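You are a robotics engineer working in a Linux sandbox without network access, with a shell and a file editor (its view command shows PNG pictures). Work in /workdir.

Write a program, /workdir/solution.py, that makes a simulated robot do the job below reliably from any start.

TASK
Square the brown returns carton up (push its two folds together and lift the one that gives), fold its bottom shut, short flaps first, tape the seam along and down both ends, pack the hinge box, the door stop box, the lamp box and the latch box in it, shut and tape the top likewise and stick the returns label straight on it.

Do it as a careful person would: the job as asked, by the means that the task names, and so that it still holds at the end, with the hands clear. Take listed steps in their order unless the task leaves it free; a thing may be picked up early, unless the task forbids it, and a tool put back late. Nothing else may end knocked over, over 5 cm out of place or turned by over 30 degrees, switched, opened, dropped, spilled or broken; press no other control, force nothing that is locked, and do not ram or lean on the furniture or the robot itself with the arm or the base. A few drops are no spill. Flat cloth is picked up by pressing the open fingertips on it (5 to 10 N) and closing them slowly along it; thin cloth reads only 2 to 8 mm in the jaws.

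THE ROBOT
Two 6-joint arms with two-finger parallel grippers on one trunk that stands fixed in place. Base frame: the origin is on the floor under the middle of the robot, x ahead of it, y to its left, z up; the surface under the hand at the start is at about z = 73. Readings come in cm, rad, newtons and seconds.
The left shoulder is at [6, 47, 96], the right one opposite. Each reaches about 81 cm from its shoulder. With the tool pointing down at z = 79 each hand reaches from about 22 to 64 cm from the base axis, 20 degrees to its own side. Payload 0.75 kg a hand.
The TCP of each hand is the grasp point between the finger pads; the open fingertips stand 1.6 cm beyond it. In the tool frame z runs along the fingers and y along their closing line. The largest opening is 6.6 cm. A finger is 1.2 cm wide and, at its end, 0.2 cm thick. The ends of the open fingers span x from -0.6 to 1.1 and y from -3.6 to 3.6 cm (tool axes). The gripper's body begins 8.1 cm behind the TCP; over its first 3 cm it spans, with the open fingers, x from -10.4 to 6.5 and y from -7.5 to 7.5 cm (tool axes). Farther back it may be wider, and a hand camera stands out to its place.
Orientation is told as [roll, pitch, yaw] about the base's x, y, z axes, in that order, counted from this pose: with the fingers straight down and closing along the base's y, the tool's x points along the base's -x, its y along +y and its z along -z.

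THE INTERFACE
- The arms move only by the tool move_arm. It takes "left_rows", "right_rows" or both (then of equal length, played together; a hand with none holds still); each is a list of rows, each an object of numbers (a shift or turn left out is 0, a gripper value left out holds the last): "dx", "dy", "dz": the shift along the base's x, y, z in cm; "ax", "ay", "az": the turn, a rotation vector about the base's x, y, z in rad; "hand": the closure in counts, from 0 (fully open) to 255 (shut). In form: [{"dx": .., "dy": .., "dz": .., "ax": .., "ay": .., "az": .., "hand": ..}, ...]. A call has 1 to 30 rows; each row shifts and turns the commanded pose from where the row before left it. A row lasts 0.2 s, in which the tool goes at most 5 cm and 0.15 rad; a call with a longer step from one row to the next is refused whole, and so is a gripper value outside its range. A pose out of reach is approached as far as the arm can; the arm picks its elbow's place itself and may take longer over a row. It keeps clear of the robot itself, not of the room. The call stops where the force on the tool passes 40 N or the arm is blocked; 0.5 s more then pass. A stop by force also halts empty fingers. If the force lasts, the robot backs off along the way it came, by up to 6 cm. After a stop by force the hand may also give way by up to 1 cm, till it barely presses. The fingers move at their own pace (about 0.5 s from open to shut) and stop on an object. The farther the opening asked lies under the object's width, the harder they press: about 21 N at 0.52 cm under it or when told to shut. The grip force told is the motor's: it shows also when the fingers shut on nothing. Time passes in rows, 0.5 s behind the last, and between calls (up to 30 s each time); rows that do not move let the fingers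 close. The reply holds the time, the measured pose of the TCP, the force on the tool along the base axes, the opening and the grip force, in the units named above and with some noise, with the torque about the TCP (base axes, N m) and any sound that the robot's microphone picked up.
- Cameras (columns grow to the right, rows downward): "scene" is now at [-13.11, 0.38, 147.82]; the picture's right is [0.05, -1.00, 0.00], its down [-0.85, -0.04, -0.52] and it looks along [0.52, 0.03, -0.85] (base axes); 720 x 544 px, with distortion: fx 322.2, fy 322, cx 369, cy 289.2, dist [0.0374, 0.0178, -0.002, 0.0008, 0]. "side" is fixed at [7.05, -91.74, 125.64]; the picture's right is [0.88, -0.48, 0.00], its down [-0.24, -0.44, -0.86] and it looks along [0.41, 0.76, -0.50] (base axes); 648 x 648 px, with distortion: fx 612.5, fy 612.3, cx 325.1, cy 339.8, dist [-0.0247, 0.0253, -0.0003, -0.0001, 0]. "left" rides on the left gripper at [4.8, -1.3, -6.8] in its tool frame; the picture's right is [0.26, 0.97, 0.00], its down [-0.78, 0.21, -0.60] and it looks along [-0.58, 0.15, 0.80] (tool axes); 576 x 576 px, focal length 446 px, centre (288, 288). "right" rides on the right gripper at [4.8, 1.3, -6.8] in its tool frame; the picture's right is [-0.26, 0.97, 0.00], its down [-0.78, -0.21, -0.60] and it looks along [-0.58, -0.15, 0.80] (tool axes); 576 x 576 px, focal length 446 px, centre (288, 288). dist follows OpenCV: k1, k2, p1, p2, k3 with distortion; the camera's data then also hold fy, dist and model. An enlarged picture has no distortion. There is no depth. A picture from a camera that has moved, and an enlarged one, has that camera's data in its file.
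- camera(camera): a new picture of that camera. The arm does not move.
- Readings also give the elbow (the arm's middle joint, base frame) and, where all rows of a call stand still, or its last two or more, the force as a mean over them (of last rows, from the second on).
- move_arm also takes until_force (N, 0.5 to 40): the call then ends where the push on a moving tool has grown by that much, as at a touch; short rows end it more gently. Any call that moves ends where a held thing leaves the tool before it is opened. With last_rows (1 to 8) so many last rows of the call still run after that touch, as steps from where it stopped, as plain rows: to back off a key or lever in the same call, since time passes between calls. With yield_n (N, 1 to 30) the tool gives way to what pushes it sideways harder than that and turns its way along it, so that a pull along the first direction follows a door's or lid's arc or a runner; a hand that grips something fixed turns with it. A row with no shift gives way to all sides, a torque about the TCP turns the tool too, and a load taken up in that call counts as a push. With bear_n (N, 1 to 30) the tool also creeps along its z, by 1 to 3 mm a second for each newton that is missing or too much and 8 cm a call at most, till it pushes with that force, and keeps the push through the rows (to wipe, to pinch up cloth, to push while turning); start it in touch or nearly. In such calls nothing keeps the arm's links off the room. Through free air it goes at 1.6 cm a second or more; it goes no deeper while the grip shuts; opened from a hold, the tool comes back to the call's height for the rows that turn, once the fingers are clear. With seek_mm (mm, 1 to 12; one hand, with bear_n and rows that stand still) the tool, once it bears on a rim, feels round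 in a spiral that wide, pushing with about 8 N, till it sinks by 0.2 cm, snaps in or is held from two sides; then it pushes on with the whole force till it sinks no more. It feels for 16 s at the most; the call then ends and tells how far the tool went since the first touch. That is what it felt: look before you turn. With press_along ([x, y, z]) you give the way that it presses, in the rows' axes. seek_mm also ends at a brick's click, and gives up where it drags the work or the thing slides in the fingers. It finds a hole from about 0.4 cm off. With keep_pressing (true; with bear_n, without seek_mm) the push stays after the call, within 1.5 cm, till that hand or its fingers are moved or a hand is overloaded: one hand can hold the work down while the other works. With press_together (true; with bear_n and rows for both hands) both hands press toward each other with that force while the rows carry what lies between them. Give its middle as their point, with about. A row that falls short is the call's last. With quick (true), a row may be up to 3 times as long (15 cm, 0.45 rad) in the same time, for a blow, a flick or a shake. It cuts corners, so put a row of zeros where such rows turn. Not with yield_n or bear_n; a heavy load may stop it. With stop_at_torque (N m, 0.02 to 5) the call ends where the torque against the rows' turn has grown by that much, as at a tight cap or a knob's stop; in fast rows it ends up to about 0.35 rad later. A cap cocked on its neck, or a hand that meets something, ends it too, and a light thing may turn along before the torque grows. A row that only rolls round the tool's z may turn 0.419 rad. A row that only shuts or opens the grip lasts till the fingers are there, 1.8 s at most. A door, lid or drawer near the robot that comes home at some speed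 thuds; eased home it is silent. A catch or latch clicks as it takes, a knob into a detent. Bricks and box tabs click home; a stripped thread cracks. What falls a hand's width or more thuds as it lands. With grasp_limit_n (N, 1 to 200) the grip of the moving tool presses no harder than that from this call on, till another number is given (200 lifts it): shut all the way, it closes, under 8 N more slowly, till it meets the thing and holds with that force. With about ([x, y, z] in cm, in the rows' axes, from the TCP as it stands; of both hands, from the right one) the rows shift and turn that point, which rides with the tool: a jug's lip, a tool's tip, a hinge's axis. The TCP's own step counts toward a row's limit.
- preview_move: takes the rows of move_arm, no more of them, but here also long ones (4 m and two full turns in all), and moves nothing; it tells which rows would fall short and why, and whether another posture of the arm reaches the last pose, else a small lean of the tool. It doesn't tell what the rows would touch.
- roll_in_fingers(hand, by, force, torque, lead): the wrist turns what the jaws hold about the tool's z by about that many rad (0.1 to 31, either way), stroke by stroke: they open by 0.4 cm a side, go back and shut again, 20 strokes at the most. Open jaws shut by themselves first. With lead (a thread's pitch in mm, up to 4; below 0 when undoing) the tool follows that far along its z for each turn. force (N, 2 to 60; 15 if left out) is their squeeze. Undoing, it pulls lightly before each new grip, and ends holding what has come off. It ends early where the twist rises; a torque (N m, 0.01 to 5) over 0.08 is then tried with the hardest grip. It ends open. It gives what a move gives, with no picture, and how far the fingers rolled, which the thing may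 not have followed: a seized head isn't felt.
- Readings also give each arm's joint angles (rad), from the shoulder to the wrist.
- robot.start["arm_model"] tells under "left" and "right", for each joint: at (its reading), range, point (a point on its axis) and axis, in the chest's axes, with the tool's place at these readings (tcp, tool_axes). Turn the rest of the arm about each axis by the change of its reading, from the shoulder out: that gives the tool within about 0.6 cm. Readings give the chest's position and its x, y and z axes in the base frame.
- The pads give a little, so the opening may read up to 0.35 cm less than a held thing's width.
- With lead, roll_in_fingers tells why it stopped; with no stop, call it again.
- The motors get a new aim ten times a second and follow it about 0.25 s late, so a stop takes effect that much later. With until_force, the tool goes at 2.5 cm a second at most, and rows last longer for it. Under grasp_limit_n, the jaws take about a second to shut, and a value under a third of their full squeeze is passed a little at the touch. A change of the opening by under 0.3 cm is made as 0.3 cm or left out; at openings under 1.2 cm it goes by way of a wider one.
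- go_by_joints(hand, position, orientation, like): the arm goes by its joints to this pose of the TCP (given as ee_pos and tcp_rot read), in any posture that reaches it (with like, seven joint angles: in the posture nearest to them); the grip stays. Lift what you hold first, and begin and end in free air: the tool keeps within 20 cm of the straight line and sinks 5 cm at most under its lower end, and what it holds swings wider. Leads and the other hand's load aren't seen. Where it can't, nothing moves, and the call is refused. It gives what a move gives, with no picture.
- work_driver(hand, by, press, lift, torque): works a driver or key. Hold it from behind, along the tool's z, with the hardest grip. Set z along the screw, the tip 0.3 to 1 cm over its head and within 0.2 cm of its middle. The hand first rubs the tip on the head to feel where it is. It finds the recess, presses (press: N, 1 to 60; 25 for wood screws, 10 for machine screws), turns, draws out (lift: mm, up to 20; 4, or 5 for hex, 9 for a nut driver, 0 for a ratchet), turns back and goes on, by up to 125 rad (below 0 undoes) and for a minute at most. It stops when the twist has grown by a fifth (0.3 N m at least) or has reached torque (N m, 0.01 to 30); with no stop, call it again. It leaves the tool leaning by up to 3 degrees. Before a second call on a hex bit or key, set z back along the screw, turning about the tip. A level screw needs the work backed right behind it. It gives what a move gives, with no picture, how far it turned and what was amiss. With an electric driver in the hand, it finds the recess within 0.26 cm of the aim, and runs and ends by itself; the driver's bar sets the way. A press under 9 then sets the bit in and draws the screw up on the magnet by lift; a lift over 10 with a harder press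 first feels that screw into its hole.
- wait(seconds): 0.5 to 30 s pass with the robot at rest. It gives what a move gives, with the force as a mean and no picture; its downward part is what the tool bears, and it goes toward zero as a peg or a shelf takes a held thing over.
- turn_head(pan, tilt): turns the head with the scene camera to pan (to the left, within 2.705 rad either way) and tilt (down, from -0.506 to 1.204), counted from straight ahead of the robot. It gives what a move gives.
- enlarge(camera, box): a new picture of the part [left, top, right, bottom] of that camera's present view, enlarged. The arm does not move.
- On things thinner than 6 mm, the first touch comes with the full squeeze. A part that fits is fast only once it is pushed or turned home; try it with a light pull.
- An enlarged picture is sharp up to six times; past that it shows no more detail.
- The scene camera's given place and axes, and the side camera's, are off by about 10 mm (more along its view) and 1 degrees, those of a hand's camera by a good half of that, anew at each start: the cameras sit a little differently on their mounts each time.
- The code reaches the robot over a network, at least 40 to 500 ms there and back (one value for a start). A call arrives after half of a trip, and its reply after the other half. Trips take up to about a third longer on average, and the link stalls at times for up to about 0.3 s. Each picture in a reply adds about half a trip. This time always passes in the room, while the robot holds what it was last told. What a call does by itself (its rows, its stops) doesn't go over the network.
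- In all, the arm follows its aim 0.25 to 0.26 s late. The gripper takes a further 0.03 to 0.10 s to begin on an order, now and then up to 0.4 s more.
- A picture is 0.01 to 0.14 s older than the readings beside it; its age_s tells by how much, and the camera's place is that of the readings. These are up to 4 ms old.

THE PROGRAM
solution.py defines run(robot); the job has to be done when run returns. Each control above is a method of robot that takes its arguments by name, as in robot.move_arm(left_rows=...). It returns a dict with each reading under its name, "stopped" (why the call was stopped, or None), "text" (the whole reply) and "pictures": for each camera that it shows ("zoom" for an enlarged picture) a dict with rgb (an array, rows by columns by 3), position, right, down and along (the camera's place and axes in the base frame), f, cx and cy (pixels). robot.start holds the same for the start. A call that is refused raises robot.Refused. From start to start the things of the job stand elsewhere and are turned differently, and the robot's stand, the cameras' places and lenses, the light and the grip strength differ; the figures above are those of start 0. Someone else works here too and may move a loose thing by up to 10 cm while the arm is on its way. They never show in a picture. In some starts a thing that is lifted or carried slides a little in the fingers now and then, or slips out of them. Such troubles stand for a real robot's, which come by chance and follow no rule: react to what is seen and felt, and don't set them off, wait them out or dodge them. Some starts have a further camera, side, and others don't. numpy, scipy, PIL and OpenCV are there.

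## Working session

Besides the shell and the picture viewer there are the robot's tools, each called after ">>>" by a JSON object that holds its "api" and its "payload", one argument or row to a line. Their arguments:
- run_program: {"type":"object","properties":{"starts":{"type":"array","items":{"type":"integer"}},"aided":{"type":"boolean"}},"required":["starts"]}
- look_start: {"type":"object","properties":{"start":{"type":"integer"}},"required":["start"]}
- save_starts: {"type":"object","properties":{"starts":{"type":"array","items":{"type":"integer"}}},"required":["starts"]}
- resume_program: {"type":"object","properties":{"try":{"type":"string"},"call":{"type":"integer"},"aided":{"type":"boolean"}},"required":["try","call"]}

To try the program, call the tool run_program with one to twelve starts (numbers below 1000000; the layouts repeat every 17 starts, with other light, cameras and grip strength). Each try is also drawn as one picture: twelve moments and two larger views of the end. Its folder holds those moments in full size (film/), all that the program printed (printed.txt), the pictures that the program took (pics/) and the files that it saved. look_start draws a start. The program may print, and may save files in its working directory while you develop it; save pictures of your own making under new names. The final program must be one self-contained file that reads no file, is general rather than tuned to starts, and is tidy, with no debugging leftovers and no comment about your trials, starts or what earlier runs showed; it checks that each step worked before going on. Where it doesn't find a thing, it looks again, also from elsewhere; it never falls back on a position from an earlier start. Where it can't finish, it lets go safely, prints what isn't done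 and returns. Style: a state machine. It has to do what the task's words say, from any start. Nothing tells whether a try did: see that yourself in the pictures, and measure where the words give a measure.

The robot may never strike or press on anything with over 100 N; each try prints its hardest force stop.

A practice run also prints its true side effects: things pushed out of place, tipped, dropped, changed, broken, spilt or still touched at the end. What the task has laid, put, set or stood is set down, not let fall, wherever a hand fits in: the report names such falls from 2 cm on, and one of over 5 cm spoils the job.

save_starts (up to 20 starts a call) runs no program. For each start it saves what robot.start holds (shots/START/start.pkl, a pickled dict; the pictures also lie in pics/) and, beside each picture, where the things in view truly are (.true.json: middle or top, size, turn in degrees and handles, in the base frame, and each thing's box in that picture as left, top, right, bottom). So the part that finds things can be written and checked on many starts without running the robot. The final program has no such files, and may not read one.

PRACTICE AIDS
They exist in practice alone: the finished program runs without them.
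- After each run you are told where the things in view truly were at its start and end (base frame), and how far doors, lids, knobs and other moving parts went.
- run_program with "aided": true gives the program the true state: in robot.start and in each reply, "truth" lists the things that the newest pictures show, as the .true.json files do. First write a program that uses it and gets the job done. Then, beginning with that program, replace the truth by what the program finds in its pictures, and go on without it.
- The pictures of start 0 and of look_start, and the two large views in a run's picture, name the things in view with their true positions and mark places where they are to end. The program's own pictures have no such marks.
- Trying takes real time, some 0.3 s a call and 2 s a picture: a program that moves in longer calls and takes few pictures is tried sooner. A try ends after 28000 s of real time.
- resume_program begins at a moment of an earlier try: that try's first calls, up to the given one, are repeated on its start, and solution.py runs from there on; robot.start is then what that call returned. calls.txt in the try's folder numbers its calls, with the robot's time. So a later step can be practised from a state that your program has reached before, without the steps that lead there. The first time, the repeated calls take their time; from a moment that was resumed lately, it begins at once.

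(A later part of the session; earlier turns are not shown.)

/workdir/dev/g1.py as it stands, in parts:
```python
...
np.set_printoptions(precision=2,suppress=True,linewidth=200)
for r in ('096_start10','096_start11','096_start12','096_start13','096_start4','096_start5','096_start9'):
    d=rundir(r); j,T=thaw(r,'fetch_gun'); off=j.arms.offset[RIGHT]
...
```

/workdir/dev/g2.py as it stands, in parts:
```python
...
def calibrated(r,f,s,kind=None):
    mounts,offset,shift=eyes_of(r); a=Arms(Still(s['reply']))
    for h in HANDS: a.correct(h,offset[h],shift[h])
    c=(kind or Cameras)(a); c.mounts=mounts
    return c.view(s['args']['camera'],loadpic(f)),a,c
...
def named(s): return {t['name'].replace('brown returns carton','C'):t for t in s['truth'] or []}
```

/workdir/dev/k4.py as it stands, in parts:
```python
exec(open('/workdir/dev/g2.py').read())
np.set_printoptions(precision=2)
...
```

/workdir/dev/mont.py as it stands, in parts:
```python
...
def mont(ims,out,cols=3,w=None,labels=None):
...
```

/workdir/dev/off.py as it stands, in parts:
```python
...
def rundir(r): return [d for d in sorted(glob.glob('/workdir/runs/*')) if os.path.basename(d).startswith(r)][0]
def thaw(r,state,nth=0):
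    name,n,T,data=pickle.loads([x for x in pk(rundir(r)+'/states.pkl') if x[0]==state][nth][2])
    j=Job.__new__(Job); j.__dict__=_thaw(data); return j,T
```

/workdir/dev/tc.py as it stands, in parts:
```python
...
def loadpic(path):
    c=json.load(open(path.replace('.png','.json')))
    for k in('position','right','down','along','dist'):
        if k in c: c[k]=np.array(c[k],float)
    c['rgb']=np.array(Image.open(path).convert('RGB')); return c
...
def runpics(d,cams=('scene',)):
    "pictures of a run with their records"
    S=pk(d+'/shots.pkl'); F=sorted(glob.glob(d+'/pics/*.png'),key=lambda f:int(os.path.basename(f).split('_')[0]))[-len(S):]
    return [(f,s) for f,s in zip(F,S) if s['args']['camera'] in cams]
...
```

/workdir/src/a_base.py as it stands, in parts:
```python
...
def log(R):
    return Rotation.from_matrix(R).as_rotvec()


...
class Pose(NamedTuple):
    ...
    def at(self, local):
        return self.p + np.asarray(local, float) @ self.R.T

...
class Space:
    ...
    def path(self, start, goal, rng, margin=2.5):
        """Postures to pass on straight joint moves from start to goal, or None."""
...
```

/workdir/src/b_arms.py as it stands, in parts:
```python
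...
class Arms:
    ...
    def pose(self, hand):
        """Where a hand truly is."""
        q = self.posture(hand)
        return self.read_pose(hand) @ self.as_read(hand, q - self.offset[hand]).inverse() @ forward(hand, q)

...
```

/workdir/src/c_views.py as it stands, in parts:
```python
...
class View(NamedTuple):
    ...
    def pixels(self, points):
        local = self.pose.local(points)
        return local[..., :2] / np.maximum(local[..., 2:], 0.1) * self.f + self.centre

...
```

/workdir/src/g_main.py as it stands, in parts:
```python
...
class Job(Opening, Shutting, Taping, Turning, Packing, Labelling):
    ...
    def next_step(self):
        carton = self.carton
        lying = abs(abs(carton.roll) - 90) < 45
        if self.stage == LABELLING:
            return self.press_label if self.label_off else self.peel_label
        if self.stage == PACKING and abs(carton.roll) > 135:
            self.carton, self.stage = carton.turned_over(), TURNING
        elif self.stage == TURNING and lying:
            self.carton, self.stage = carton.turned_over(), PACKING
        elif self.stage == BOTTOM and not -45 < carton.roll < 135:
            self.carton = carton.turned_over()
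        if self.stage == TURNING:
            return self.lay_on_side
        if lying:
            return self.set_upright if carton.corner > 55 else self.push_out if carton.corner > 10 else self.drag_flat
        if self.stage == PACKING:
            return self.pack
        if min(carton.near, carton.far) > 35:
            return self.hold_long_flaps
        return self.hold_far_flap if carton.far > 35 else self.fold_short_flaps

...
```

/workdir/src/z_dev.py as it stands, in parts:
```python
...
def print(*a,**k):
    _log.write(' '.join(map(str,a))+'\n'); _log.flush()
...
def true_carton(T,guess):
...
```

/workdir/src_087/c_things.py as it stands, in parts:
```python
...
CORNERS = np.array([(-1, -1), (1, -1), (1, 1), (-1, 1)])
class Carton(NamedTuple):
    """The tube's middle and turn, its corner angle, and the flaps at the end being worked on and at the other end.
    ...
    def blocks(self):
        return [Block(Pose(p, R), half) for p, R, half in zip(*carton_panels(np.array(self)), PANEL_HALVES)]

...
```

View /workdir/v/a.png

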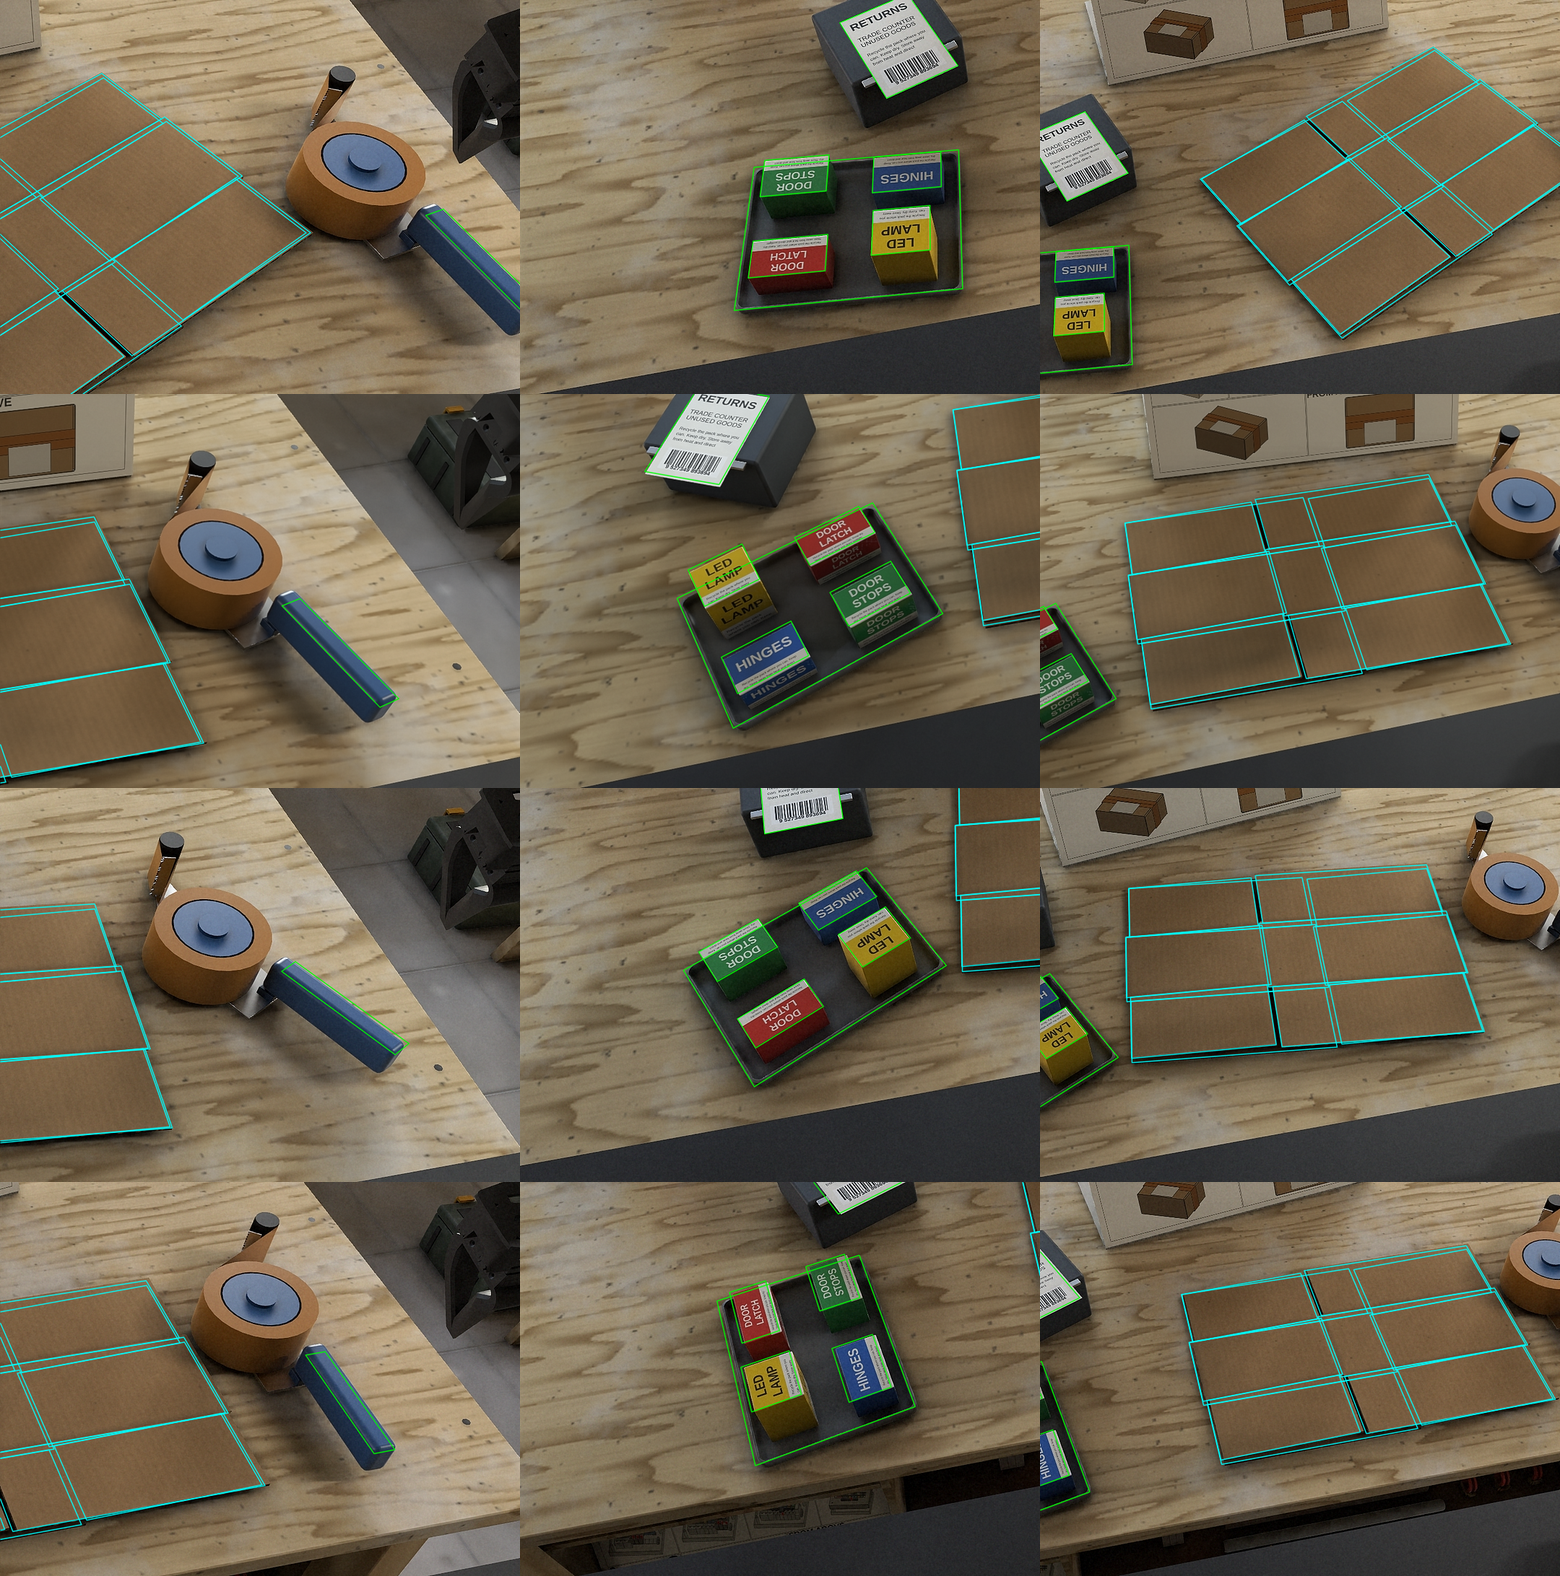

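```bash
cd /workdir; cat > /tmp/x.py <<'E'
exec(open('/workdir/dev/g2.py').read())
r='096_start9'; out=[]; seen={}
for f,s in runpics(rundir(r)):
    if s['call']!='enlarge' or s['state']=='survey': continue
    b=s['args']['box']; k=s['state']; seen[k]=seen.get(k,0)+1
    out.append((k,s['n'],f,b[3]-b[1]))
print(len(out),seen)
big=[o for o in out if o[3]>125]; pick=[]; last=None
for o in big:
    if o[0]!=last and (o[1]<420 or o[0] in('stow','pack','set_upright') and sum(p[0]==o[0] for p in pick)<1 or o[1]>600) : pick.append(o)
    last=o[0]
ims=[]
for k,n,f,_ in pick[:30]:
    im=loadpic(f)['rgb'].copy(); cv2.putText(im,f'{n} {k}',(5,30),0,1.1,(255,255,0),2); ims.append(im)
mont(ims,'/workdir/v/a.png',5,380)
E
python3 /tmp/x.py
```

```text
118 {'drag_flat': 3, 'open_up': 2, 'stand_up': 3, 'recover': 8, 'fold_short_flaps': 12, 'take_far_flap': 2, 'square_up': 4, 'hold_left_flap': 4, 'fold_far_flap': 4, 'check_long_flaps': 2, 'fetch_gun': 4, 'tape_right_end': 12, 'tape_left_end': 12, 'return_gun': 4, 'check_tape': 2, 'lay_on_side': 4, 'set_upright': 3, 'pack': 16, 'hand_over': 4, 'stow': 8, 'peel_label': 1, 'lay_label': 3, 'press_label': 1}
```

View /workdir/v/a.png

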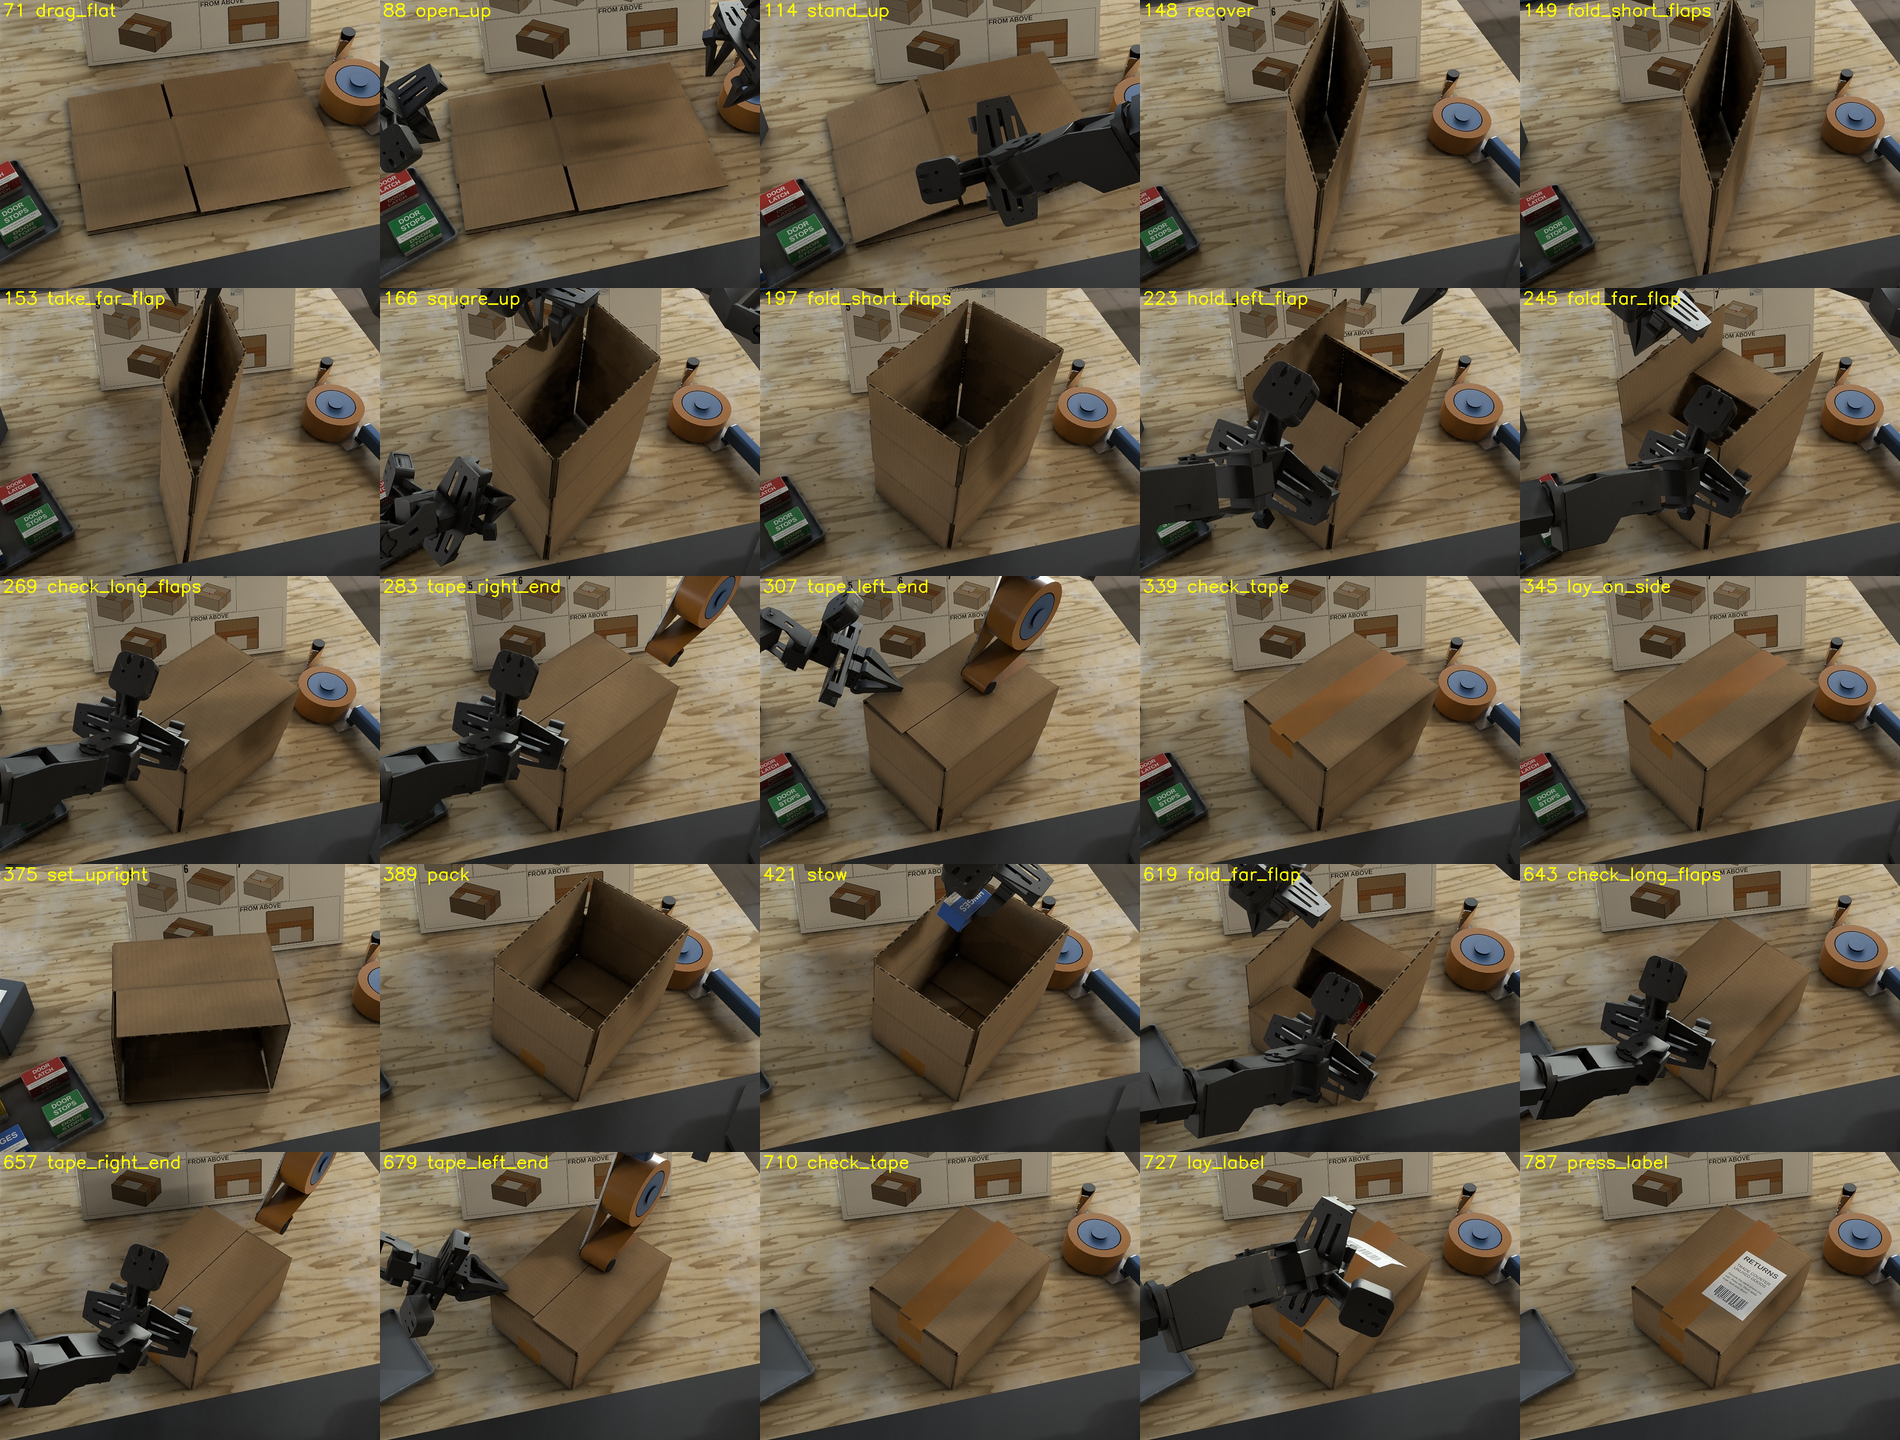

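```bash
cd /workdir; cat > /tmp/x.py <<'E'
exec(open('/workdir/dev/g2.py').read())
np.set_printoptions(precision=2)
def chroma(rgb):
    L=np.log(cv2.GaussianBlur(rgb.astype(np.float32),(0,0),1.5)+3); return np.stack([L[...,0]-L[...,1],L[...,1]-L[...,2],L.mean(-1)],-1)
out=[]
for r in [os.path.basename(d) for d in sorted(glob.glob('/workdir/runs/096*'))]:
    j=thaw(r,'drag_flat')[0]; P=[(f,s) for f,s in runpics(rundir(r)) if s['call']=='enlarge']
    for st in ('drag_flat','fold_short_flaps'):
        fs=[p for p in P if p[1]['state']==st][:1]
        for f,s in fs:
            v,a,_=calibrated(r,f,s); c=true_carton(named(s),j.carton if st=='drag_flat' else Carton(38,-22,-55))[0]; m=np.zeros(v.rgb.shape[:2],np.uint8)
            for b in c.blocks(): cv2.fillConvexPoly(m,v.pixels(b.pose.at(np.c_[CORNERS*b.half[:2],np.zeros(4)])).round().astype(np.int32),1)
            C=chroma(v.rgb); inn=cv2.erode(m,np.ones((9,9)))>0; ring=(cv2.dilate(m,np.ones((61,61)))>0)&~(cv2.dilate(m,np.ones((13,13)))>0)
            if st=='drag_flat': c0=np.median(C[inn],0); b0=np.median(C[ring],0)
            print(r[4:],st[:4],'carton',np.percentile(C[inn],[10,50,90],axis=0).T.ravel(),'bench',np.percentile(C[ring],[10,50,90],axis=0).T.ravel())
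            if st!='drag_flat':
                out.append(np.clip(128+(C[...,0]-(c0[0]+b0[0])/2)*1200,0,255).astype(np.uint8)[...,None].repeat(3,-1))
                if len(out)%2: out.append(np.clip(128+((C[...,0]-.4*C[...,1])-(c0[0]+b0[0])/2+.2*(c0[1]+b0[1]))*1800,0,255).astype(np.uint8)[...,None].repeat(3,-1))
mont(out[:8],'/workdir/v/a.png',4,420)
E
python3 /tmp/x.py
```

```text
start10 drag carton [0.21 0.22 0.24 0.32 0.34 0.36 4.3  4.49 4.58] bench [0.1  0.15 0.19 0.2  0.28 0.33 4.17 4.53 4.92]
start10 fold carton [0.2  0.26 0.39 0.33 0.38 0.65 2.87 4.11 4.29] bench [0.06 0.14 0.24 0.13 0.25 0.36 3.93 4.54 5.07]
start11 drag carton [0.23 0.25 0.26 0.34 0.36 0.38 4.43 4.54 4.62] bench [0.11 0.16 0.21 0.19 0.28 0.35 4.35 4.66 5.01]
start11 fold carton [0.25 0.27 0.4  0.35 0.41 0.65 2.79 4.08 4.31] bench [0.1  0.14 0.22 0.17 0.25 0.37 3.92 4.64 5.06]
start12 drag carton [0.2  0.22 0.24 0.29 0.31 0.34 4.39 4.5  4.64] bench [0.1  0.14 0.18 0.16 0.24 0.29 4.42 4.71 5.02]
start12 fold carton [0.23 0.25 0.38 0.31 0.37 0.61 2.92 4.23 4.39] bench [0.09 0.13 0.19 0.11 0.22 0.3  4.16 4.8  5.08]
start13 drag carton [0.2  0.22 0.24 0.32 0.34 0.36 4.54 4.73 4.83] bench [0.09 0.15 0.19 0.17 0.28 0.33 4.45 4.75 5.2 ]
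start13 fold carton [0.22 0.23 0.37 0.34 0.38 0.65 3.06 4.32 4.52] bench [0.08 0.13 0.23 0.17 0.24 0.35 4.03 4.78 5.25]
start4 drag carton [0.25 0.26 0.29 0.32 0.33 0.38 4.19 4.46 4.56] bench [0.11 0.18 0.21 0.14 0.27 0.32 4.24 4.51 4.99]
start4 fold carton [0.26 0.28 0.42 0.33 0.38 0.62 2.89 4.13 4.25] bench [0.12 0.16 0.23 0.15 0.23 0.34 4.05 4.57 5.07]
start5 drag carton [0.23 0.25 0.26 0.33 0.35 0.37 4.36 4.48 4.55] bench [0.11 0.16 0.21 0.17 0.26 0.34 4.26 4.62 4.94]
start5 fold carton [0.23 0.26 0.41 0.34 0.39 0.67 2.83 4.1  4.32] bench [0.08 0.14 0.22 0.14 0.24 0.33 3.77 4.59 5.02]
start7 drag carton [0.24 0.25 0.27 0.34 0.36 0.38 4.67 4.78 4.84] bench [0.12 0.16 0.25 0.18 0.28 0.38 4.17 4.92 5.2 ]
start9 drag carton [0.2  0.23 0.25 0.33 0.37 0.41 4.26 4.36 4.5 ] bench [0.1  0.15 0.2  0.2  0.29 0.36 4.3  4.6  4.77]
start9 fold carton [0.19 0.23 0.41 0.28 0.37 0.62 1.63 4.1  4.52] bench [0.07 0.14 0.28 0.15 0.26 0.47 3.77 4.44 4.83]
```

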